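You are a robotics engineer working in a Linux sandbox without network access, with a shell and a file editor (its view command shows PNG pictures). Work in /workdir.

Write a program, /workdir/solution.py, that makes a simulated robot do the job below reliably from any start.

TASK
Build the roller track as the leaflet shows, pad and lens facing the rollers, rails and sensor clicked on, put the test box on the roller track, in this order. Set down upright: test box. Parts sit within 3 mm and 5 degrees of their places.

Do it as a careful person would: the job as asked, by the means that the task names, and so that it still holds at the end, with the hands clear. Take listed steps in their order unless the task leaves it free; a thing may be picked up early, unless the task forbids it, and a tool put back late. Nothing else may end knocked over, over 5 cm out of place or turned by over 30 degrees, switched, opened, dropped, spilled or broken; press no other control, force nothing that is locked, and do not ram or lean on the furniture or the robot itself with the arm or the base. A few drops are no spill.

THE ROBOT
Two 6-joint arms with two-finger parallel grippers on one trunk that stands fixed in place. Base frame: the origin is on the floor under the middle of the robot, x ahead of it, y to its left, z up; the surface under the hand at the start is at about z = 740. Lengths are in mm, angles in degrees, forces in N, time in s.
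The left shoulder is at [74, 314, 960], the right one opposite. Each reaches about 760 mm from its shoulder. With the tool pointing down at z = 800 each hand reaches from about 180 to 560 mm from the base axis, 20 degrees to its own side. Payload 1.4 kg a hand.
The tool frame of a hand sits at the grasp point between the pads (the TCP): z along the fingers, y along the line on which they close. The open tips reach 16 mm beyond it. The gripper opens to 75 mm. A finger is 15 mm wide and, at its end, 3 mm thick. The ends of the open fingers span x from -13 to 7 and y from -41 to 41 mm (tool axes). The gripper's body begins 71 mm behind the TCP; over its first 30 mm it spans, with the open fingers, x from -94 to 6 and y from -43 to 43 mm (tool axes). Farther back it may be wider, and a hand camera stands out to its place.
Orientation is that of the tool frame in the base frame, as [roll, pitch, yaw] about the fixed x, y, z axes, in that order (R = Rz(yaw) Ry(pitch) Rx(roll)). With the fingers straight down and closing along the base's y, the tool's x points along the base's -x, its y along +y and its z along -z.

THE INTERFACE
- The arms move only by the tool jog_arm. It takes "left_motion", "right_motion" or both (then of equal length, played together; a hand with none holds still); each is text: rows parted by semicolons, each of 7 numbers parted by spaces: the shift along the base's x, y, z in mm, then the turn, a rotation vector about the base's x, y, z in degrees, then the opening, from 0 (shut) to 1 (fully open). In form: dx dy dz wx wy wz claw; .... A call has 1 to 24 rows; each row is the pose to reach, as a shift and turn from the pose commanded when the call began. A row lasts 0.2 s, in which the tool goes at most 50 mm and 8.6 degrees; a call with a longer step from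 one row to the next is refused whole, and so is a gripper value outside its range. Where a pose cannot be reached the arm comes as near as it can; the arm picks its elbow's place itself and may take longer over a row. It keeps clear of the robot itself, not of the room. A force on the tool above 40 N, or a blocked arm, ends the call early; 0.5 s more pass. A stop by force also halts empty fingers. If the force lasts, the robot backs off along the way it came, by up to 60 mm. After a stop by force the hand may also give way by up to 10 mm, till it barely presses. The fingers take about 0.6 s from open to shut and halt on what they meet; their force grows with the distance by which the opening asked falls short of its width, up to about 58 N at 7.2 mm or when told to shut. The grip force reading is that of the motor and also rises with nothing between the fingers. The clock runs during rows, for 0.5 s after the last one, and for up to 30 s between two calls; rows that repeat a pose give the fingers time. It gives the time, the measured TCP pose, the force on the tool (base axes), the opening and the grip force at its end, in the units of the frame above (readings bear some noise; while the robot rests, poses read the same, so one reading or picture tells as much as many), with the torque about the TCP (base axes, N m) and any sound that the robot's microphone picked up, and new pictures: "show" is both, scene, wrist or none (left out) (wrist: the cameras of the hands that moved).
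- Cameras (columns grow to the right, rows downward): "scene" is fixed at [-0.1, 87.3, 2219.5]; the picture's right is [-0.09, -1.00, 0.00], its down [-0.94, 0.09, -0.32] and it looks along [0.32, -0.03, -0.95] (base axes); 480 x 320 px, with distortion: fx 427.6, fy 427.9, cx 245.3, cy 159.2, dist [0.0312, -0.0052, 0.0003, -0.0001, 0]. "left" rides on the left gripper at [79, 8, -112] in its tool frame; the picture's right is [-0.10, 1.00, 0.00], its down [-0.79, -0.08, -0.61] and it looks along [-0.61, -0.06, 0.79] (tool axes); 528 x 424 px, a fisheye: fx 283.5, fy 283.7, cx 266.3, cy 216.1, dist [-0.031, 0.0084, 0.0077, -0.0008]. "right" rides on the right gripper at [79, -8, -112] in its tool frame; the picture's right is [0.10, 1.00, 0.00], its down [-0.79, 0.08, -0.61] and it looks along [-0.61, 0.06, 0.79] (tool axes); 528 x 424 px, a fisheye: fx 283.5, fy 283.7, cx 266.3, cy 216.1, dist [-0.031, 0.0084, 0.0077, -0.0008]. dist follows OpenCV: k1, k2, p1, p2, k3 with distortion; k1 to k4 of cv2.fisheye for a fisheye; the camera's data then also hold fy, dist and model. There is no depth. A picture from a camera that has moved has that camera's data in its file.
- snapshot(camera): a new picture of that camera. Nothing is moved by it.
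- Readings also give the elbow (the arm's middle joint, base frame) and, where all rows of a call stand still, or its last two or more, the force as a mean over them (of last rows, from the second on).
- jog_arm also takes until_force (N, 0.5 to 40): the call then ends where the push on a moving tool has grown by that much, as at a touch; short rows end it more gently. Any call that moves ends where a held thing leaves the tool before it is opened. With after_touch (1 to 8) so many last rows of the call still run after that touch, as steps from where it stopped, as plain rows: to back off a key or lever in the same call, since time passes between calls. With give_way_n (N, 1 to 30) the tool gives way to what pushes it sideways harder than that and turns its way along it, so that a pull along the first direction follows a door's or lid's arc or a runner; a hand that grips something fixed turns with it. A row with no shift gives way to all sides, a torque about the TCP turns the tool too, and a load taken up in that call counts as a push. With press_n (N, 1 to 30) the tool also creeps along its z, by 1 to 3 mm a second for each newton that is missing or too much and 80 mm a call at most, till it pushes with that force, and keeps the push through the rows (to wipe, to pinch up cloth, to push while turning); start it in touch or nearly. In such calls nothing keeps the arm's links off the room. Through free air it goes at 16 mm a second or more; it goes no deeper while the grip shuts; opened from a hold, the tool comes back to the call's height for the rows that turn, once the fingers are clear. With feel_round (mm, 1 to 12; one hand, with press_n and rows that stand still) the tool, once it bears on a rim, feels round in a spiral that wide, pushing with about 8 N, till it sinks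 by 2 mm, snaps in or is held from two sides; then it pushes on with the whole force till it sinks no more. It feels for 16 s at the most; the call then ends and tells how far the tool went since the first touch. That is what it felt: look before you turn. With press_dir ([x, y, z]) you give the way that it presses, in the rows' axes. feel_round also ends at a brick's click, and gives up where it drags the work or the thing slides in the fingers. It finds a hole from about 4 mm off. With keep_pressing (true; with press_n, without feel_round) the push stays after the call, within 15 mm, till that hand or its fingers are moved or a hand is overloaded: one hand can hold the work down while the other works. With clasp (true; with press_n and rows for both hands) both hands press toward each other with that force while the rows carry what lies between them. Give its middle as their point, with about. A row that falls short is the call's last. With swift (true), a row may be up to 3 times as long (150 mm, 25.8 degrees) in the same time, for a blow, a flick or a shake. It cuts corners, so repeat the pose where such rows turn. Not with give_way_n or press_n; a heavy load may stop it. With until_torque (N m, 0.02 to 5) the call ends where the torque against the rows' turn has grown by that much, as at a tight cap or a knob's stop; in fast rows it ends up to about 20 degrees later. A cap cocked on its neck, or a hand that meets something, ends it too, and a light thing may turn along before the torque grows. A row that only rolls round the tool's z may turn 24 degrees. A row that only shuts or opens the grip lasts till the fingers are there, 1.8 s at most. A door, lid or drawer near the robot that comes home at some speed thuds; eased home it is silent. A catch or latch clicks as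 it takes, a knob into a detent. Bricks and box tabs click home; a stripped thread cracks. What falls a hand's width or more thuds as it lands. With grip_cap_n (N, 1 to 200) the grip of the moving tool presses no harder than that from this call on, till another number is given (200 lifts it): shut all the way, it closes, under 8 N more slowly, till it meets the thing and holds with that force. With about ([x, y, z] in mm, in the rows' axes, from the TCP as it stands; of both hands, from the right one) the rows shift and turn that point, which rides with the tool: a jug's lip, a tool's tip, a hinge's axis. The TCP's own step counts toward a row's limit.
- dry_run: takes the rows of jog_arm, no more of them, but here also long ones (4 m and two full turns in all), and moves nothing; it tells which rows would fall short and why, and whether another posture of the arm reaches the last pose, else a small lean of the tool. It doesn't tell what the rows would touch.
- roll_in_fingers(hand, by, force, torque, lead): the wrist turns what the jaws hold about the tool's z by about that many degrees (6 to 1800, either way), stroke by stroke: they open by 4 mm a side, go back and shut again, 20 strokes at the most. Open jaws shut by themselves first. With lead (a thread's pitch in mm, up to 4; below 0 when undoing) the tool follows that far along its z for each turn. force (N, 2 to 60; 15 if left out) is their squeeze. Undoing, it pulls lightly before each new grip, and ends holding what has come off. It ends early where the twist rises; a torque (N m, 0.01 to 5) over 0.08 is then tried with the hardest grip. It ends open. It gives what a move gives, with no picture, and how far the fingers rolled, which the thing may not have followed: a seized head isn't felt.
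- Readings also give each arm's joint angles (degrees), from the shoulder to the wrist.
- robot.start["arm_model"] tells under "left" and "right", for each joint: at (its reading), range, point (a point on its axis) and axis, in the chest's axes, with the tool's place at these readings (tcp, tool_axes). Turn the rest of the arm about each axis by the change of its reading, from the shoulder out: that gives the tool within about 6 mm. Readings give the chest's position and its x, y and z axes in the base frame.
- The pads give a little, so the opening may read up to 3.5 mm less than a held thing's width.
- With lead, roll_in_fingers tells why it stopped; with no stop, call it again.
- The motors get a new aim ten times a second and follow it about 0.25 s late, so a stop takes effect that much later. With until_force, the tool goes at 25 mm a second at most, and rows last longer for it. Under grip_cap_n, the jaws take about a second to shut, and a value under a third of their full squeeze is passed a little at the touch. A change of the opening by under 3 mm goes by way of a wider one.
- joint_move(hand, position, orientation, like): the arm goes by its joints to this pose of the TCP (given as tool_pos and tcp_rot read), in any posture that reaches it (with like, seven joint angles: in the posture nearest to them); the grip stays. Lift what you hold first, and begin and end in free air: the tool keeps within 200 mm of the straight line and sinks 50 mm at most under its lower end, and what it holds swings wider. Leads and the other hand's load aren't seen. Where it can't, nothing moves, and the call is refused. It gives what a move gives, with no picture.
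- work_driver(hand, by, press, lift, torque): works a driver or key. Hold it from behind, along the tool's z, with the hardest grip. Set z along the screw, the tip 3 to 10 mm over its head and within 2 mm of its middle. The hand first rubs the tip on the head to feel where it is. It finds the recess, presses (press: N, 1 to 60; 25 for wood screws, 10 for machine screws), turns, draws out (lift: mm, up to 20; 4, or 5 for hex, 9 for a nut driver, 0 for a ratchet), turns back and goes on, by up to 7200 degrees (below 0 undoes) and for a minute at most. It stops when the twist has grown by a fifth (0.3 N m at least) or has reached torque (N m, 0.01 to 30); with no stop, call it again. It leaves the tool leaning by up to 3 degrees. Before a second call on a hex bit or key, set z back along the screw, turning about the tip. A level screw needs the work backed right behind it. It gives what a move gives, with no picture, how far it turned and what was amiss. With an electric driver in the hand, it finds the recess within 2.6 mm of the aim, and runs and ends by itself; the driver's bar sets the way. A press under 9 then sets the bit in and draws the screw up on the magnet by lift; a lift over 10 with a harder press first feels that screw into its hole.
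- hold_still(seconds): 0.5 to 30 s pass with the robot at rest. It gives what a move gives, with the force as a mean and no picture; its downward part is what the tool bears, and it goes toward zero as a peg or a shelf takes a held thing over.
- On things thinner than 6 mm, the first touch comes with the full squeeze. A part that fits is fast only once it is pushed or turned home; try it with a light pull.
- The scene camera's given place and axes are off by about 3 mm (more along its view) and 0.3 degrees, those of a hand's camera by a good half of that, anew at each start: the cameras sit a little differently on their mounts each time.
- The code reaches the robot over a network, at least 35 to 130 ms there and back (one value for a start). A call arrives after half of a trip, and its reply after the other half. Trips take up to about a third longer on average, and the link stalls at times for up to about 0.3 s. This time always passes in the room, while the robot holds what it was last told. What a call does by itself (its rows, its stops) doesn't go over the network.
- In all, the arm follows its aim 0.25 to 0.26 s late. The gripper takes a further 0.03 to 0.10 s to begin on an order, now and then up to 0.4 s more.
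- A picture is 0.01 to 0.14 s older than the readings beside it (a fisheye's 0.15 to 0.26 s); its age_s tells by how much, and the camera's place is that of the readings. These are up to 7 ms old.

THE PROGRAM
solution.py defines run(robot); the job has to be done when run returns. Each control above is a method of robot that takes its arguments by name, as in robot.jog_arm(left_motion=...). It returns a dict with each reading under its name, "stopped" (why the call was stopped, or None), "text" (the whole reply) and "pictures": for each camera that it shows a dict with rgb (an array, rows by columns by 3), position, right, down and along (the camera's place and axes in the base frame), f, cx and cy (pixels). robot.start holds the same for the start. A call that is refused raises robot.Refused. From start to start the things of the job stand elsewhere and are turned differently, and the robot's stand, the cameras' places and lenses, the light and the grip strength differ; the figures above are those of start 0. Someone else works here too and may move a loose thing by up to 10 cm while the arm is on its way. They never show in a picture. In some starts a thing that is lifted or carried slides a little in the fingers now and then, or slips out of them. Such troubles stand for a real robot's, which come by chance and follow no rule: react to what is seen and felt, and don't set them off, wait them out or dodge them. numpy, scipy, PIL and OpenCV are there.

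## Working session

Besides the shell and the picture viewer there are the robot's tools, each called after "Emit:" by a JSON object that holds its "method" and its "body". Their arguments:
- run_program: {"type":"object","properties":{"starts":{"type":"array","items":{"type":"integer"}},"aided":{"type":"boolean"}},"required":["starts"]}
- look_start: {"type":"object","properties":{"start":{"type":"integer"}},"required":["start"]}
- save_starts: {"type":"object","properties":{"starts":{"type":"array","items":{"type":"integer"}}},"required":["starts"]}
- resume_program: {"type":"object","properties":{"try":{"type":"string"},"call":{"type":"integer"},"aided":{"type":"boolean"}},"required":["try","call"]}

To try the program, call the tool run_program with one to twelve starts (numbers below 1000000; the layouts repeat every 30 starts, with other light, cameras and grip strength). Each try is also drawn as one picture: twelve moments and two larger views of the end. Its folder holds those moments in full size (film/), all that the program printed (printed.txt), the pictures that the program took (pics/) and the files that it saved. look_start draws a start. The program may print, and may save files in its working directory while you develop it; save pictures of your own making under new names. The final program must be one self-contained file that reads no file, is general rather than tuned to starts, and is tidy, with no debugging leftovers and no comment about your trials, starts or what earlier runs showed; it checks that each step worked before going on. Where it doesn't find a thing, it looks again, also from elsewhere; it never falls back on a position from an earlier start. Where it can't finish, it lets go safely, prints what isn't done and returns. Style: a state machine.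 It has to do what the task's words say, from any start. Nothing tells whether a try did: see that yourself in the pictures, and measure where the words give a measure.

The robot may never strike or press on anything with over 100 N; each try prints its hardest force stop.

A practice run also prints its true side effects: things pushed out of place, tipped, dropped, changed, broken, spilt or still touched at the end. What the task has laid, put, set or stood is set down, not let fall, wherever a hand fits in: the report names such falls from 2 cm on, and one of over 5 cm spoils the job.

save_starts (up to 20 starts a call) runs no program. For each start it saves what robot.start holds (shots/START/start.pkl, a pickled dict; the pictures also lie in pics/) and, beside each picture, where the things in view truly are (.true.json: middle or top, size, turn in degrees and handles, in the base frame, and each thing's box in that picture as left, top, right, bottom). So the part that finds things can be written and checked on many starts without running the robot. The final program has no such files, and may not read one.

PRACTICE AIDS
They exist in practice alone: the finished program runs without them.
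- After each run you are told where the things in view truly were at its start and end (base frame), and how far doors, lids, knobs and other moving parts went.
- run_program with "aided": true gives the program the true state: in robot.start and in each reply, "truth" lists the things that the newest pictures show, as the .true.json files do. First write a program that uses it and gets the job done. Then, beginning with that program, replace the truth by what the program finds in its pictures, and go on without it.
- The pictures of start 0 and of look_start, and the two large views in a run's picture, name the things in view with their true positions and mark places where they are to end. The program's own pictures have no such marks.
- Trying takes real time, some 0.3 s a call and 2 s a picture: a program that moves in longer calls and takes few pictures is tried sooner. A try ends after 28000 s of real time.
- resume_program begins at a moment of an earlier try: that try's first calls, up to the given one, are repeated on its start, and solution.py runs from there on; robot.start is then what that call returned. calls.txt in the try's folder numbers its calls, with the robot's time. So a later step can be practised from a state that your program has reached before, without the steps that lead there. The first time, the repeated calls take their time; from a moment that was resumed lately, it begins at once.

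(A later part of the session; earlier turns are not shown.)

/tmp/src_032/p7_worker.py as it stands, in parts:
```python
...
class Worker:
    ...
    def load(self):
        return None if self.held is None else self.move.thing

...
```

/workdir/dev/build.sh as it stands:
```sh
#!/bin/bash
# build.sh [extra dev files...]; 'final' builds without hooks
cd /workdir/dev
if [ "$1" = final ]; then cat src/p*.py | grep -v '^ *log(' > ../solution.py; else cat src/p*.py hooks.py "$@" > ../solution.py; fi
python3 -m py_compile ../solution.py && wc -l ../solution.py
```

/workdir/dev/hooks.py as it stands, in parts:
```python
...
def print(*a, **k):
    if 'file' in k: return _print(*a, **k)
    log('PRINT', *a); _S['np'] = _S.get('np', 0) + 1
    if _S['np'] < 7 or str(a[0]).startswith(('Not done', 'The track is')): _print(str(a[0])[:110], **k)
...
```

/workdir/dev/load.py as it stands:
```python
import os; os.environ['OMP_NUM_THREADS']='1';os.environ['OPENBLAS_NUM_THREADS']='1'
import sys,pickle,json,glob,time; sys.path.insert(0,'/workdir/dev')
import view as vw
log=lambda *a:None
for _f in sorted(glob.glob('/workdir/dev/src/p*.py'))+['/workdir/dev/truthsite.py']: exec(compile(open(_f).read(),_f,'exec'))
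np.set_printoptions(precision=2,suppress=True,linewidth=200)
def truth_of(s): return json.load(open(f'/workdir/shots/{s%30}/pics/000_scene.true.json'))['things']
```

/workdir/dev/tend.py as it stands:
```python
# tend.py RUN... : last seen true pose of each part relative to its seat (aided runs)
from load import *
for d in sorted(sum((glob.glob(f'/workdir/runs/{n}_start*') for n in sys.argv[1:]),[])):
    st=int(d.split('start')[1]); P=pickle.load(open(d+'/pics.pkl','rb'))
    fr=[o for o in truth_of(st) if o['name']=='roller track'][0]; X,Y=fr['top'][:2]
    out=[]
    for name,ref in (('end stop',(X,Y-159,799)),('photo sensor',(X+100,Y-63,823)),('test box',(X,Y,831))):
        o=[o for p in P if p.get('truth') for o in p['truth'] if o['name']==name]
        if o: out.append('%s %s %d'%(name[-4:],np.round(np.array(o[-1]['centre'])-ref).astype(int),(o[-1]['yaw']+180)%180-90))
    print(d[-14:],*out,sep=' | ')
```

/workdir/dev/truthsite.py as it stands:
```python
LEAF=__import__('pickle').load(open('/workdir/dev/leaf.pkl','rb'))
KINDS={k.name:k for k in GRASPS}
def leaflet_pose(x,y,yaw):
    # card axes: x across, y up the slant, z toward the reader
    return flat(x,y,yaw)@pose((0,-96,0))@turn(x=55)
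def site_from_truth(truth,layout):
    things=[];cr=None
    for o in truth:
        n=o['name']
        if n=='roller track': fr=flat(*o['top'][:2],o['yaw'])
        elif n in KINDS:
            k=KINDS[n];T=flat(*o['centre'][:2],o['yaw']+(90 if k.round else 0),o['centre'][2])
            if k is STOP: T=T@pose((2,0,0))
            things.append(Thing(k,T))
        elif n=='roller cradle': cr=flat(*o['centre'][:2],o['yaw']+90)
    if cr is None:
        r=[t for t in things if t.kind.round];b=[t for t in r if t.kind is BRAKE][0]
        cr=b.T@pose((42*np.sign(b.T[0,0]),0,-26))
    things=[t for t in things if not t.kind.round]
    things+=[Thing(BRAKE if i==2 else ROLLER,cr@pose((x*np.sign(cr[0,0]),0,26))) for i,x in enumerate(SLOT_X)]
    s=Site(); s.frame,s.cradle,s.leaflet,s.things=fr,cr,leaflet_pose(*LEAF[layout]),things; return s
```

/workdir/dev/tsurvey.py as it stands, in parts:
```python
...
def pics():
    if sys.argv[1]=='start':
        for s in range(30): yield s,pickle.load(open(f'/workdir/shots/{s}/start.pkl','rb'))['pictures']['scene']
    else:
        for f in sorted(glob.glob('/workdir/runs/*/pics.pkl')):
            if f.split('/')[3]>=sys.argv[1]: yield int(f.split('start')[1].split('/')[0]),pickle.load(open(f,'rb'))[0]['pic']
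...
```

```bash
cd /workdir/runs; for r in 032_start31031 032_start31020; do echo == $r; awk '/STATE approach test box/{f=1} f' $r/log.txt | cut -c1-170 | tail -32; done; cd ../dev; python3 tend.py 028 029 030 031 032 2>&1 | tail -60
```

```text
== 032_start31031
 1115 2590s c513 p117       fit n336 0.82 of 107 [-1.   0.1  0.1 -0.2 -0.5  0.1]
 1115 2590s c513 p117       colour brown 0.93 713
 1115 2591s c513 p117       fit n6496 0.72 of 920 [-0.1  0.1  0.1 -0.1 -0.1  0. ]
 1115 2591s c513 p117    feet [-2.1  1.6  8.3] turn [0.4 0.7 0. ]
 1115 2591s c513 p117 STATE push_home
 1120 2602s c516 p118       fit n336 0.77 of 107 [-0.7  0.1  0.4 -0.1 -0.2  0.1]
 1120 2602s c516 p118       fit n336 0.77 of 107 [-0.7  0.1  0.4 -0.1 -0.2  0.1]
 1120 2602s c516 p118       colour brown 0.92 665
 1120 2603s c516 p118       fit n6496 0.71 of 889 [0.3 0.6 0.6 0.  0.2 0. ]
 1120 2603s c516 p118    feet [-0.8  1.3 -0.3] turn [0.2 0.2 0. ]
 1126 2616s c520 p119       fit n336 0.74 of 108 [-0.6 -0.   0.2 -0.2 -0.1  0.2]
 1126 2616s c520 p119       fit n336 0.75 of 108 [-0.8  0.1  0.4 -0.2 -0.2  0.2]
 1126 2616s c520 p119       colour brown 0.92 675
 1126 2617s c520 p119       fit n6496 0.70 of 890 [ 0.3 -0.5 -0.7  0.  -0.   0. ]
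 1126 2617s c520 p119    feet [ 0.2  0.8 -0.2] turn [ 0.7 -0.  -0. ]
 1126 2617s c520 p119 STATE release
 1130 2624s c523 p119 STATE verify
 1144 2645s c529 p121       fit n6496 0.76 of 1681 [-0.5  1.4  1.7 -0.4  0.7 -0.1]
 1144 2645s c529 p121       fit n336 0.76 of 177 [-2.3  0.4  3.1 -0.1  0.3  0.2]
 1144 2645s c529 p121       colour brown 0.89 774
 1144 2645s c529 p121 STATE judge
 1144 2645s c529 p121 seated [-2.3  0.4  3.1 -0.1  0.3  0.2]
 1144 2645s c529 p121 STATE choose
 1144 2645s c529 p121 STATE review
 1151 2654s c531 p122       colour blue 0.99 65
 1151 2654s c531 p122       colour blue 0.92 622
 1151 2654s c531 p122       colour blue 0.95 622
 1151 2654s c531 p122       colour yellow 0.84 533
 1151 2654s c531 p122       colour brown 0.86 776
 1151 2654s c531 p122       colour orange 0.66 160
 1151 2654s c531 p122 PRINT The track is built and the test box is on it.
 1151 2654s c531 p122 END
== 032_start31020
 1069 2386s c531 p125       fit n336 0.78 of 88 [-0.2  0.1  0.2  0.   0.  -0. ]
 1069 2387s c531 p125       fit n336 0.78 of 88 [-0.2  0.1  0.3  0.   0.1 -0. ]
 1069 2387s c531 p125       colour brown 0.75 659
 1069 2387s c531 p125       fit n6496 0.69 of 1356 [ 0.3  1.2  1.5 -0.1  0.2  0. ]
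 1069 2387s c531 p125    feet [-2.   1.7  0.1] turn [ 0.4  0.2 -0. ]
 1075 2400s c535 p126       fit n336 0.80 of 88 [-0.2  0.   0.2 -0.   0.   0. ]
 1075 2400s c535 p126       fit n336 0.80 of 88 [-0.2  0.1  0.2 -0.   0.   0. ]
 1075 2400s c535 p126       colour brown 0.76 684
 1075 2401s c535 p126       fit n6496 0.69 of 1341 [ 0.1 -0.5 -0.5 -0.1 -0.2 -0. ]
 1075 2401s c535 p126    feet [-2.3  0.2  0.2] turn [ 0.5  0.4 -0.3]
 1081 2412s c539 p127       fit n336 0.77 of 88 [-0.1  0.   0.2  0.   0.  -0. ]
 1081 2413s c539 p127       fit n336 0.77 of 88 [-0.1  0.1  0.3 -0.   0.1 -0. ]
 1081 2413s c539 p127       colour brown 0.86 673
 1081 2414s c539 p127       fit n6496 0.69 of 1323 [-1.2  0.9  0.7 -0.1  0.1 -0.1]
 1081 2414s c539 p127    feet [-0.4 -1.4 -0.2] turn [ 0.4  0.1 -0.1]
 1081 2414s c539 p127 STATE release
 1086 2421s c542 p127 STATE verify
 1102 2445s c550 p129       fit n6496 0.75 of 1730 [ 0.6 -1.  -1.4  0.3  0.2  0. ]
 1102 2445s c550 p129       fit n336 0.82 of 159 [-1.1 -1.8 -0.4  0.1 -0.1 -0.1]
 1102 2445s c550 p129       colour brown 0.93 710
 1102 2445s c550 p129 STATE judge
 1102 2445s c550 p129 seated [-1.1 -1.8 -0.4  0.1 -0.1 -0.1]
 1102 2445s c550 p129 STATE choose
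 1102 2445s c550 p129 STATE review
 1110 2455s c552 p130       colour blue 0.97 108
 1110 2455s c552 p130       colour blue 0.92 482
 1110 2455s c552 p130       colour blue 0.93 618
 1110 2455s c552 p130       colour yellow 0.86 558
 1110 2455s c552 p130       colour brown 0.63 768
 1110 2455s c552 p130       colour orange 0.59 156
 1110 2455s c552 p130 PRINT The track is built and the test box is on it.
 1110 2455s c552 p130 END
s/028_start132 | stop [2 0 0] 0 | nsor [0 0 0] 0 |  box [-1 -2  0] 0
s/028_start133 | stop [0 0 0] 0 | nsor [0 0 0] 0 |  box [ 0 -1  0] 0
s/028_start134 | stop [1 0 0] 0 | nsor [0 0 0] 0 |  box [ 0 -1  0] 0
s/028_start135 | stop [ 28  47 -36] 0 | nsor [-308 -276  -58] 14 |  box [-110 -347  -56] 51
s/028_start136 | stop [-1  0  0] 0 | nsor [0 0 0] 0 |  box [ 0 -2  0] 0
s/028_start137 | stop [1 0 0] 0 | nsor [0 0 0] 1 |  box [ 1 -1  0] 0
s/028_start138 | stop [ 1 -1  0] 0 | nsor [0 0 0] 0 |  box [ 1 -2  0] 0
s/028_start139 | stop [0 0 0] 0 | nsor [0 0 0] 0 |  box [ 0 -1  0] 0
s/028_start140 | stop [0 0 0] 0 | nsor [0 0 0] 0 |  box [1 2 0] 0
s/028_start141 | stop [0 0 0] 0 | nsor [0 0 0] 1 |  box [-1 -1  0] 0
s/028_start142 | stop [ 0 -1  0] 0 | nsor [0 0 0] 1 |  box [-1  0  0] 0
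s/028_start152 | stop [0 0 0] 0 | nsor [0 0 0] 0 |  box [0 1 0] 0
029_start30001 | stop [ 130 -239  -28] -26 | nsor [-238 -135  -58] 52 |  box [-116 -363  -56] 22
029_start30007 | stop [  33 -131  -28] -47 | nsor [ 47 163 -58] -60 |  box [-113 -335  -56] -38
029_start30035 | stop [-149  307  -15] 29 | nsor [  58 -362  -58] -60 |  box [ -18 -265  -56] -55
029_start30041 | stop [-191  616  -28] -90 | nsor [-150 -280  -58] -30 |  box [  87 -448  -56] -90
030_start30033 | stop [ 151 -103  -28] 27 | nsor [  -1 -327  -58] -59 |  box [-127 -263  -56] 73
030_start30038 | stop [ 48 560 -28] 0 | nsor [   6 -158  -58] 51 |  box [  -7 -425  -56] 32
030_start30044 | stop [  99 -107  -28] -7 | nsor [   1 -384  -58] -30 |  box [ -97 -335  -56] -20
030_start30050 | stop [-154  -40  -51] 75 | nsor [-192 -388  -58] 59 |  box [ -73 -301  -56] 75
030_start30055 | stop [-199  460  -28] -90 | nsor [ -54 -388  -58] -30 |  box [ -96 -438  -56] 60
030_start30057 | stop [ -95 -201  -28] 69 | nsor [-188 -161  -58] 18 |  box [  52 -290  -56] 60
s/031_start143 | stop [-1  0  0] 0 | nsor [0 0 0] 0 |  box [ 1 -1  0] 0
s/031_start144 | stop [ 1 -1  0] 0 | nsor [0 0 0] 0 |  box [-1  0  0] 0
s/031_start145 | stop [0 0 0] 0 | nsor [0 0 0] 0 |  box [-1  0  0] 1
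s/031_start146 | stop [2 0 0] 0 | nsor [0 0 0] 1 |  box [ 0 -1  0] 0
s/031_start147 | stop [ 0 -1  0] 0 | nsor [0 0 0] 0 |  box [-1  0  0] 0
s/031_start148 | stop [1 0 0] 0 | nsor [0 0 0] 0 |  box [0 0 0] 0
s/031_start149 | stop [-1 -1  0] 0 | nsor [0 0 0] 0 |  box [0 0 0] 0
031_start30044 | stop [ 114 -142  -28] -2 | nsor [  39 -142  -58] -81 |  box [ -95 -315  -56] -21
031_start30050 | stop [ -10 -266  -28] 37 | nsor [-293 -319  -58] 0 |  box [ -22 -301  -56] 80
031_start30055 | stop [  25 -123  -28] -8 | nsor [-255 -136  -58] -90 |  box [ -87 -415  -56] 64
032_start30044 | stop [ 114 -142  -28] -2 | nsor [  39 -142  -58] -81 |  box [ -95 -315  -56] -21
032_start30050 | stop [ -10 -266  -28] 37 | nsor [-293 -319  -58] 0 |  box [ -22 -301  -56] 80
032_start31020 | stop [ 0 -1  0] 0 | nsor [0 0 0] 1 |  box [ 2 -2  0] 0
032_start31021 | stop [2 0 0] 0 | nsor [0 0 0] 0 |  box [1 1 0] 0
032_start31022 | stop [2 0 0] 0 | nsor [0 0 0] 1 |  box [0 1 0] 0
032_start31023 | stop [1 0 0] 0 | nsor [0 0 0] 0 |  box [2 1 0] 0
032_start31030 | stop [0 0 0] 0 | nsor [0 0 0] 1 |  box [2 0 0] 0
032_start31031 | stop [1 0 0] 0 | nsor [0 0 0] -1 |  box [ 0 -3  0] 0
032_start31034 | stop [-1  0  0] 0 | nsor [0 0 0] -2 |  box [ 0 -1  0] 0
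032_start31035 | stop [-1  0  0] 0 | nsor [0 0 0] 1 |  box [-1  0  0] 0
```

```bash
cd /workdir/dev; cat > /tmp/tb.py <<'E'
from load import *
for d in sorted(sum((glob.glob(f'/workdir/runs/{n}') for n in sys.argv[1:]),[])):
    st=int(d.split('start')[1]); P=pickle.load(open(d+'/pics.pkl','rb'))
    fr=[o for o in truth_of(st) if o['name']=='roller track'][0]; X,Y=fr['top'][:2]
    out=[]
    for p in P[-6:]:
        o=[o for o in (p.get('truth') or []) if o['name']=='test box']
        if o and abs(o[0]['centre'][2]-831)<3: out.append('%s%s'%(p['step'][:4],np.round(np.array(o[0]['centre'])-(X,Y,831),1)[:2]))
    print(d[-14:],X,Y,*out)
E
PYTHONPATH=. python3 /tmp/tb.py '028_start1*' '031_start1*' '032_start31*'
```

```text
Traceback (most recent call last):
  File "/tmp/tb.py", line 1, in <module>
    from load import *
  File "/workdir/dev/load.py", line 3, in <module>
    import view as vw
  File "/workdir/dev/view.py", line 1, in <module>
    import cv2, numpy as np, pickle, sys
ModuleNotFoundError: No module named 'cv2'
```

```bash
cd /workdir/dev; echo $PYTHONPATH; cp /tmp/tb.py tb.py; python3 tb.py '028_start1*' '031_start1*' '032_start31*'
```

```text
s/028_start132 455.0 -141.0 push[-1. -1.] veri[-1. -2.] revi[-1. -2.]
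s/028_start133 505.0 -41.0 push[-2. -1.] push[0. 1.] push[-2. -1.] push[ 0. -1.] veri[ 0. -1.] revi[ 0. -1.]
s/028_start134 455.0 9.0 push[-2. -2.] push[-1. -1.] veri[ 0. -1.] revi[ 0. -1.]
s/028_start135 505.0 9.0
s/028_start136 505.0 9.0 push[-2. -2.] push[0. 0.] push[ 0. -2.] veri[ 0. -2.] veri[ 0. -2.] revi[ 0. -2.]
s/028_start137 505.0 -41.0 push[-1. -2.] push[-1. -2.] push[ 1. -1.] veri[ 1. -1.] revi[ 1. -1.]
s/028_start138 455.0 -41.0 push[-1. -1.] push[-1.  0.] push[ 0. -2.] push[ 1. -2.] veri[ 1. -2.] revi[ 1. -2.]
s/028_start139 505.0 9.0 push[ 0. -1.] veri[ 0. -1.] revi[ 0. -1.]
s/028_start140 455.0 59.0 push[-1. -2.] push[0. 0.] veri[1. 2.] revi[1. 2.]
s/028_start141 505.0 109.0 push[-1. -1.] veri[-1. -1.] veri[-1. -1.] revi[-1. -1.]
s/028_start142 455.0 -141.0 push[-1.  0.] push[-1.  0.] veri[-1.  0.] revi[-1.  0.]
s/028_start152 555.0 109.0 push[-2.  1.] push[-1.  1.] veri[0. 1.] veri[0. 1.] revi[0. 1.]
s/031_start143 455.0 -41.0 push[-2. -2.] push[ 1. -1.] veri[ 1. -1.] revi[ 1. -1.]
s/031_start144 405.0 -91.0 push[-1.  0.] veri[-1.  0.] revi[-1.  0.]
s/031_start145 505.0 59.0 push[ 0. -2.] veri[-1.  0.] veri[-1.  0.] revi[-1.  0.]
s/031_start146 455.0 -41.0 push[-1. -2.] push[ 0. -1.] veri[ 0. -1.] revi[ 0. -1.]
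s/031_start147 455.0 -41.0 push[-2. -1.] push[-1.  0.] veri[-1.  0.] revi[-1.  0.]
s/031_start148 455.0 59.0 push[-1. -2.] push[ 0. -1.] veri[0. 0.] revi[0. 0.]
s/031_start149 405.0 109.0 push[-2.  0.] push[-1. -1.] push[0. 0.] veri[0. 0.] revi[0. 0.]
032_start31020 505.0 59.0 push[-1. -3.] push[ 1. -4.] push[ 2. -2.] veri[ 2. -2.] veri[ 2. -2.] revi[ 2. -2.]
032_start31021 455.0 -41.0 push[-2. -2.] push[1. 0.] veri[1. 1.] revi[1. 1.]
032_start31022 555.0 109.0 push[-2.  1.] push[-1.  2.] push[0. 2.] veri[0. 1.] veri[0. 1.] revi[0. 1.]
032_start31023 405.0 -41.0 push[-1.  1.] push[-1.  2.] push[2. 1.] veri[2. 1.] revi[2. 1.]
032_start31030 505.0 109.0 push[-1. -3.] push[ 2. -1.] veri[2. 0.] veri[2. 0.] revi[2. 0.]
032_start31031 505.0 9.0 push[-1. -2.] push[ 0. -1.] veri[ 0. -3.] veri[ 0. -3.] revi[ 0. -3.]
032_start31034 455.0 9.0 push[-2.  0.] push[-2. -2.] push[ 0. -1.] veri[ 0. -1.] revi[ 0. -1.]
032_start31035 505.0 9.0 push[-1.  2.] veri[-1.  0.] revi[-1.  0.]
```

```bash
cd /workdir/runs; for d in $(ls -d *_start* | awk -F'start' '$2+0<1000'); do h=$(grep -hE "PRINT.*(dropped|left the tool|grip is)" $d/log.txt 2>/dev/null | sed -E 's/.*PRINT //' | cut -c1-70 | tr '\n' ';'); [ -n "$h" ] && echo "$d $h"; done; ls -d *_start* | awk -F'start' '$2+0<1000' | wc -l
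```

```text
014_start0 grasp: the grip is 0.3 mm wide, not 18;
014_start3 grasp: the right arm stopped: stopped in row 5 (right hand): the held ;
014_start4 grasp: the grip is 0.2 mm wide, not 14;
017_start37 grasp: the grip is 0.2 mm wide, not 18;
019_start70 grasp: the grip is 0.2 mm wide, not 14;grasp: the grip is 0.0 mm wide, not 14;grasp: the grip is 0.0 mm wide, not 18;
019_start82 grasp: the grip is 0.1 mm wide, not 14;grasp: the right arm stopped: stopped in row 5 (right hand): the held ;
022_start89 bring: the left arm stopped: stopped in row 9 (left hand): the held th;
023_start119 grasp: the grip is 59.2 mm wide, not 55;grasp: the grip is 58.9 mm wide, not 55;
025_start122 grasp: the grip is 0.0 mm wide, not 14;
025_start123 grasp: the grip is 0.0 mm wide, not 14;
025_start128 bring: the right arm stopped: stopped in row 6 (right hand): the held ;
025_start129 grasp: the grip is 0.0 mm wide, not 14;
028_start134 grasp: the grip is 0.1 mm wide, not 14;
028_start135 bring: the right arm stopped: stopped in row 13 (right hand): the held;offer: the right arm stopped: stopped in row 6 (right hand): the held ;
112
```

```bash
cd /workdir/dev; ./build.sh final; awk 'length>120' ../solution.py | wc -l; awk 'length>130' ../solution.py | wc -l; python3 -c "import pyflakes" ; python3 -c "import pycodestyle"; python3 -c "import black"; python3 --version
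```

```text
2469 ../solution.py
47
15
Python 3.13.15Traceback (most recent call last):
  File "<string>", line 1, in <module>
    import pyflakes
ModuleNotFoundError: No module named 'pyflakes'
Traceback (most recent call last):
  File "<string>", line 1, in <module>
    import pycodestyle
ModuleNotFoundError: No module named 'pycodestyle'
Traceback (most recent call last):
  File "<string>", line 1, in <module>
    import black
ModuleNotFoundError: No module named 'black'
```

```bash
cd /workdir/runs; for d in 014_start3 019_start82 022_start89 025_start128 028_start135; do echo == $d; grep -E "STATE approach|the held|PRINT" $d/log.txt | grep -B1 -E "REPLY.*the held" | cut -c1-260; done; grep -l "the held" */log.txt | wc -l; grep -h "slid\|slip" */log.txt | cut -c1-200 | sort | uniq | head
```

```text
== 014_start3
  458  853s c258 p90 STATE approach test box right seat [ 263. -293.  775.] [405.2 -36.6 831. ] tool [ 0.1 -0.  -1. ] [ 0.   0.1 -1. ] grasp [ 0.  0. 19.] [ 0.1  0.  -1. ]
  471  870s c266 p92 REPLY stopped in row 5 (right hand): the held thing left the tool; the commanded pose is now the measured one ['stopped in row 5 (right hand): the held thing left the tool; the commanded pose is now the measured one']
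== 019_start82
  563 1131s c336 p78 STATE approach test box right seat [ 427.  -530.7  775. ] [ 454.  -149.7  831. ] tool [ 0.  0. -1.] [ 0.  0. -1.] grasp [ 0.  0. 19.] [ 0.  0. -1.]
  583 1163s c346 p80 REPLY stopped in row 5 (right hand): the held thing left the tool; the commanded pose is now the measured one []
== 022_start89
  323  537s c193 p47 STATE approach guide rail left seat [240.5 108.3 753. ] [465.5 102.  811. ] tool [ 0.  0. -1.] [ 0.  0. -1.] grasp [-30.   0.   8.] [ 0.  0. -1.]
  348  570s c205 p49 REPLY stopped in row 9 (left hand): the held thing left the tool; the commanded pose is now the measured one []
== 025_start128
  370  764s c238 p57 STATE approach guide rail right seat [243.1 -49.4 753. ] [389.1 -44.6 811. ] tool [ 0.   0.3 -1. ] [-0.   0.3 -1. ] grasp [45.  0.  8.] [-0.3  0.  -1. ]
  387  786s c249 p59 REPLY stopped in row 6 (right hand): the held thing left the tool; the commanded pose is now the measured one []
== 028_start135
   53   84s c19 p4 STATE approach end stop right via [496.   50.4 771. ] [ 505.4 -286.6  771. ] tool [ 0.1  0.4 -0.9] [ 0.3 -0.2 -0.9] grasp [ -2. -25.  21.] [ 0.   0.4 -0.9]
   75  118s c31 p6 REPLY stopped in row 13 (right hand): the held thing left the tool; the commanded pose is now the measured one []
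--
  116  200s c50 p10 STATE approach end stop right via [ 516.4 -153.8  746.8] [300.  -0. 950.] tool [-0.   0.5 -0.9] [-0.2  0.8 -0.6] grasp [-12. -50.  -0.] [0.9 0.5 0. ]
  136  229s c62 p12 REPLY stopped in row 6 (right hand): the held thing left the tool; the commanded pose is now the measured one []
6
   78  123s c53 p22 slide0 [ 1.1  1.1 12.4 -0.1 -0.  -0.1]
   79  126s c55 p23 slide 1 [ 1.   1.1 12.4 -0.   0.1 -0. ]
   80  130s c57 p24 slide 2 [ 1.3  0.1 11.2 -0.2 -0.1 -0. ]
   81  133s c59 p25 slide 3 [ 1.7 -1.1 10.9 -0.1 -0.2  0. ]
   82  136s c61 p26 slide 4 [ 2.  -2.2 11.  -0.1 -0.  -0. ]
   83  130s c56 p23 slide0 [ 1.2  3.9 12.5  0.   0.1 -0.4]
   83  140s c63 p27 slide 5 [ 2.8 -4.1 11.4  0.1 -0.3 -0.1]
   84  134s c58 p24 slide 1 [ 1.4  3.8 12.7  0.2  0.1 -0.3]
   84  143s c65 p28 slide 6 [ 3.  -4.9 11.1  0.1 -0.4 -0. ]
   85  135s c54 p22 slide0 [-1.1  2.1 15.4  0.3  0.3  0.1]
```

```bash
cd /workdir/dev; cp -r src /tmp/src_032b; grep -nE '^.{121,}$' src/*.py | grep -v ' log(' | sed 's/^src\///' | cut -c1-220
cat > lint.py <<'E'
import ast, re, collections
src=open('/workdir/solution.py').read(); tree=ast.parse(src)
words=collections.Counter(re.findall(r'[A-Za-z_]\w*', src))
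for n in ast.walk(tree):
    if isinstance(n,(ast.FunctionDef,ast.ClassDef)) and words[n.name]<2 and not n.name.startswith('__'): print('unused def',n.name)
    if isinstance(n,(ast.Import,ast.ImportFrom)):
        for a in n.names:
            if words[(a.asname or a.name)]<2: print('unused import',a.name)
loads={n.id for n in ast.walk(tree) if isinstance(n,ast.Name) and isinstance(n.ctx,ast.Load)}
for st in tree.body:
    if isinstance(st,ast.Assign):
        for n in ast.walk(st):
            if isinstance(n,ast.Name) and isinstance(n.ctx,ast.Store) and n.id not in loads: print('unused global',n.id)
attr_l={n.attr for n in ast.walk(tree) if isinstance(n,ast.Attribute) and isinstance(n.ctx,ast.Load)}
for a in {n.attr for n in ast.walk(tree) if isinstance(n,ast.Attribute) and isinstance(n.ctx,ast.Store)}-attr_l: print('unused attr',a)
glob={n.id for st in tree.body if isinstance(st,ast.Assign) for t in st.targets for n in ast.walk(t) if isinstance(n,ast.Name)}|{st.name for st in tree.body if isinstance(st,(ast.FunctionDef,ast.ClassDef))}
import builtins
imported={a.asname or a.name for n in ast.walk(tree) if isinstance(n,(ast.Import,ast.ImportFrom)) for a in n.names}
stores=set()
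for f in ast.walk(tree):
    if isinstance(f,ast.FunctionDef):
        L={n.id for n in ast.walk(f) if isinstance(n,ast.Name) and isinstance(n.ctx,ast.Load)}
        S={n.id for n in ast.walk(f) if isinstance(n,ast.Name) and isinstance(n.ctx,ast.Store)}|{a.arg for n in ast.walk(f) if isinstance(n,ast.arguments) for a in n.args+n.kwonlyargs+[x for x in (n.vararg,n.kwarg) if x]}
        stores|=S
        for v in S-L-{'_','self','cls'}: print('unused local',f.name,v)
        for v in S&glob: print('shadows',f.name,v)
allst={n.id for n in ast.walk(tree) if isinstance(n,ast.Name) and isinstance(n.ctx,ast.Store)}|stores|{n.name for n in ast.walk(tree) if isinstance(n,(ast.FunctionDef,ast.ExceptHandler))}
print('undefined',loads-allst-glob-imported-set(dir(builtins)))
E
python3 lint.py
```

```text
p2_models.py:127:    for box, skip in (((-150.8, -135.6, -62, 62, 1, 16.7), ['y0', 'y1']), ((127.2, 142.4, -62, 62, 1, 16.7), ['y0', 'y1']),
p2_models.py:146:                 rings=[(1, (0, y * s, 0), r) for s in ends for y, r in ((58.1, 11.3), (60, 9.35), (60, 4), (70.8, 3.5))])
p2_models.py:196:            self.skin = np.vstack([carry(turn(y=angle), grid([0], span(50, 10), [12.5])) for angle in range(0, 360, 30)])
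p2_models.py:218:            block_shape((142.3, 7, 13), rings=[(2, (x, 0, z), 3.85) for x in (-105, 105) for z in (-13, 13)] * 2, step=2),
p2_models.py:223:            grips=[(0, (-2, y, 21), 18, abs(y) / 10) for y in (0, -25, 25)] + [(0, (0, y, 21), 14, 25) for y in (-64, 64)],
p2_models.py:226:SENSOR = Kind('photo sensor', 'orange', (11, 9, 25), block_shape((10.6, 8.7, 24.8), (-7.7, 7.7, -9.5, -8.7, 6.5, 22.2), [(2, (0, 3, 25.6), 1.8)], 1.2),
p2_models.py:227:              grips=[(axis, (0, 0, z), width, 4 * axis + (z - 9) / 2) for axis, width in ((0, 22), (1, 18)) for z in (9, 18)],
p2_models.py:234:           marks=[('ink', grid(span(36, 3), [y], [5, 7, 9, 11])) for y in (-27.5, 27.5)], falls=((90, 0, 0), (-90, 0, 0)))
p5_planner.py:32:        solids = [(T @ pose(middle), half, radius, wish) for T, group, wish in members for middle, half, radius in group]
p5_planner.py:93:        return sum(40 * np.exp(-(norm(tools[:, :3, 3] - T[:3, 3]) / 30) ** 2 - (3 - (tools * T)[:, :3, :3].sum((1, 2))) / 0.06)
p5_planner.py:116:        return thing.kind.round and holder is not None and any(norm(thing.T[:3, 3] - T[:3, 3]) < 8 for T in self.slots(holder))
p5_planner.py:143:        return thing.seat is None and not self.rests_in(self.frame, thing) and ((x > -145) & (x < 174) & (np.abs(y) < 66)).any()
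p5_planner.py:163:            T = np.array([flat(x, y, yaw, TABLE + thing.kind.half[2]) for x, y in middle + grid(range(-250, 101, 50), span(450, 50))])
p5_planner.py:207:        return [(1 - up, side * depth[up] * axes[up] + (0, 0, 12), 2 * kind.half[1 - up], 0) for up in (0, 1) for side in (1, -1)]
p5_planner.py:214:LYING_GRASPS = {kind: grasps_of(kind, lying_grips(kind), span(135 if kind is SENSOR else 60, 7.5)) for kind in STOCK if kind.falls}
p5_planner.py:255:        self.hand, self.kind, self.T, self.obstacles, self.sightings = hand, thing.kind, T, obstacles, site.sightings[hand]
p5_planner.py:258:        square = (T @ np.array([a @ b for a in thing.kind.turns for b in rolls])[:, None] @ self.grasps[0]).reshape(-1, 4, 4)
p5_planner.py:260:        tools = np.concatenate([displaced(square, np.c_[abs(tilt) / 6 * up, tilt * hinge + twist * up]) for tilt, twist, _ in slants])
p5_planner.py:262:        cost = strain(hand, tools) + site.aversion(hand, tools) + (lean / 13) ** 2 + np.repeat([s[2] for s in slants], len(square))
p5_planner.py:425:    return lambda T: [Move(thing, start, Stance(site, start.hand, thing, T, obstacles, grasps=grasps), None) for start in starts]
p5_planner.py:441:    offers = [move for x, yaw in grid([300, 380], range(0, 360, 15)) for move in moves_to(flat(x, 0, yaw, TABLE + 210) @ half_way)]
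p5_planner.py:445:            taking, more = plan_taking(site, thing, move.place, move.hand, move.place @ move.grasp, move.opening, limit - cost)
p5_planner.py:460:        chains += [(3 * crowding, list(pair)) for pair in product(moves_to(ground @ lean), pickings(site, thing, ground @ lie, obstacles))]
p5_planner.py:471:    moves_to = moves_from(site, thing, (inv(thing.T) @ tips @ inv(SHUT_TIPS), np.zeros(len(tips)), np.abs(along[:, 0]) / 8))
p5_planner.py:477:            chains += [(distance / 15, list(pair)) for pair in product(moves, pickings(site, thing, way[-1], obstacles))]
p5_planner.py:516:        costs = (60 * (stretch - (rays @ wished.T / norm(wished)).max(1)) + 20 * (trunk.distances(lines, 15).min(-1) < 0).sum(1)
p5_planner.py:521:        options += [(cost, hand, T) for cost, T, room in zip(costs, tools, joint_room(hand, u)) if room > 3 and cost < np.inf]
p5_planner.py:532:        return joints_of(hand, u0 + s[:, None] * (u1 - u0) + np.sin(np.pi * s[:, None]).clip(0) ** 0.8 * [0, *arch, 0, 0, 0])
p6_survey.py:168:    (score, T), = match_pattern(view, colours(view)['ink'], leaflet_pattern(), range(-135, -44, 6), ((650, 0), (300, 500)))
p6_survey.py:188:    """The best place for a part by its colour, and the score of that place. It stands on the table unless a lie is given."""
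p6_survey.py:213:            T, score = max((find_block(rest, kind, site.work_area(), lie) for lie in kind.lies[:None if dropped else 1]),
p6_survey.py:242:        cells = (self.centre + grid(around, around, np.arange(-10, 130, self.CELL))).reshape(len(around), len(around), -1, 3)
p6_survey.py:243:        self.corner, self.room = cells[0, 0, 0], np.array([obstacles.distances(row[..., None, :], 0, near).min(-1) for row in cells])
p6_survey.py:278:            places = self.centre + random.uniform((-self.REACH, -self.REACH, low), (self.REACH, self.REACH, high), (3000, 3))
p6_survey.py:287:            scores = (covers / max(covers.max(), 1e-9) - strictness * np.maximum(self.unrest(T) - 2, 0)).reshape(len(herd), -1)
p6_survey.py:296:            if len(kept) < 3 and all(norm(T[:3, 3] - other[:3, 3]) > 6 or abs(kind.length @ (T.T @ other)[:3, :3] @ kind.length) < 0.97
p7_worker.py:60:        """Looks at a part, or at one of its faces, from another side than along the rays, and adds the new ray to them."""
p7_worker.py:82:        others = self.hiders(view, inside + [t for t in self.site.things if t is not self.load() and self.site.rests_in(self.site.cradle, t)])
p7_worker.py:127:        if not (fit.good(0.55, 20) and colour_share(view, kind, view.T @ fit.M, others) > 0.45 and (wide or close(T, thing.T, 7, 4))):
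p7_worker.py:234:            if thing is not self.move.thing and site.on_table(thing) and upright(thing.T) and norm(thing.T[:2, 3] - view.T[:2, 3]) < 330:
p8_job.py:9:LOOKOUTS = [(-220, 0), (-100, -330), (-100, 330), (-40, 0), (100, -200), (100, 200), (-220, -250), (-220, 250), (-140, -500), (-140, 500)]
p8_job.py:92:            move = thing.kind is not kind is RAIL and len(seats) == 2 and gets_hemmed_in(site, thing) and plan_move(site, [thing])
p8_job.py:125:        """The planned grasp does not suit after all. That counts as a small trouble, so that it cannot go on for ever."""
p8_job.py:160:        self.check_grip(3 + 25 * abs(planned[2, 1]))    # a part that is gripped askew may tip into the fingers only as it is lifted
p8_job.py:398:        placed = height < 4 and abs(off[5]) < 4 and norm(off[:2]) < 4.5 and norm(off[:2] * kind.play) < 2.4 + 0.3 * thing.misses
p8_job.py:406:            if placed and kind is RAIL and RAIL in self.site.dropped:    # upside down, it looks the same but does not click
p8_job.py:451:            return self.judge if self.move and self.move.thing is thing and close(self.move.rest, thing.T, 25, 25) else self.choose
shadows slants_of twist
shadows colours level
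unused local pattern_scores spectrum
shadows match_pattern close
shadows __init__ twist
unused local find_on_table score
undefined set()
```

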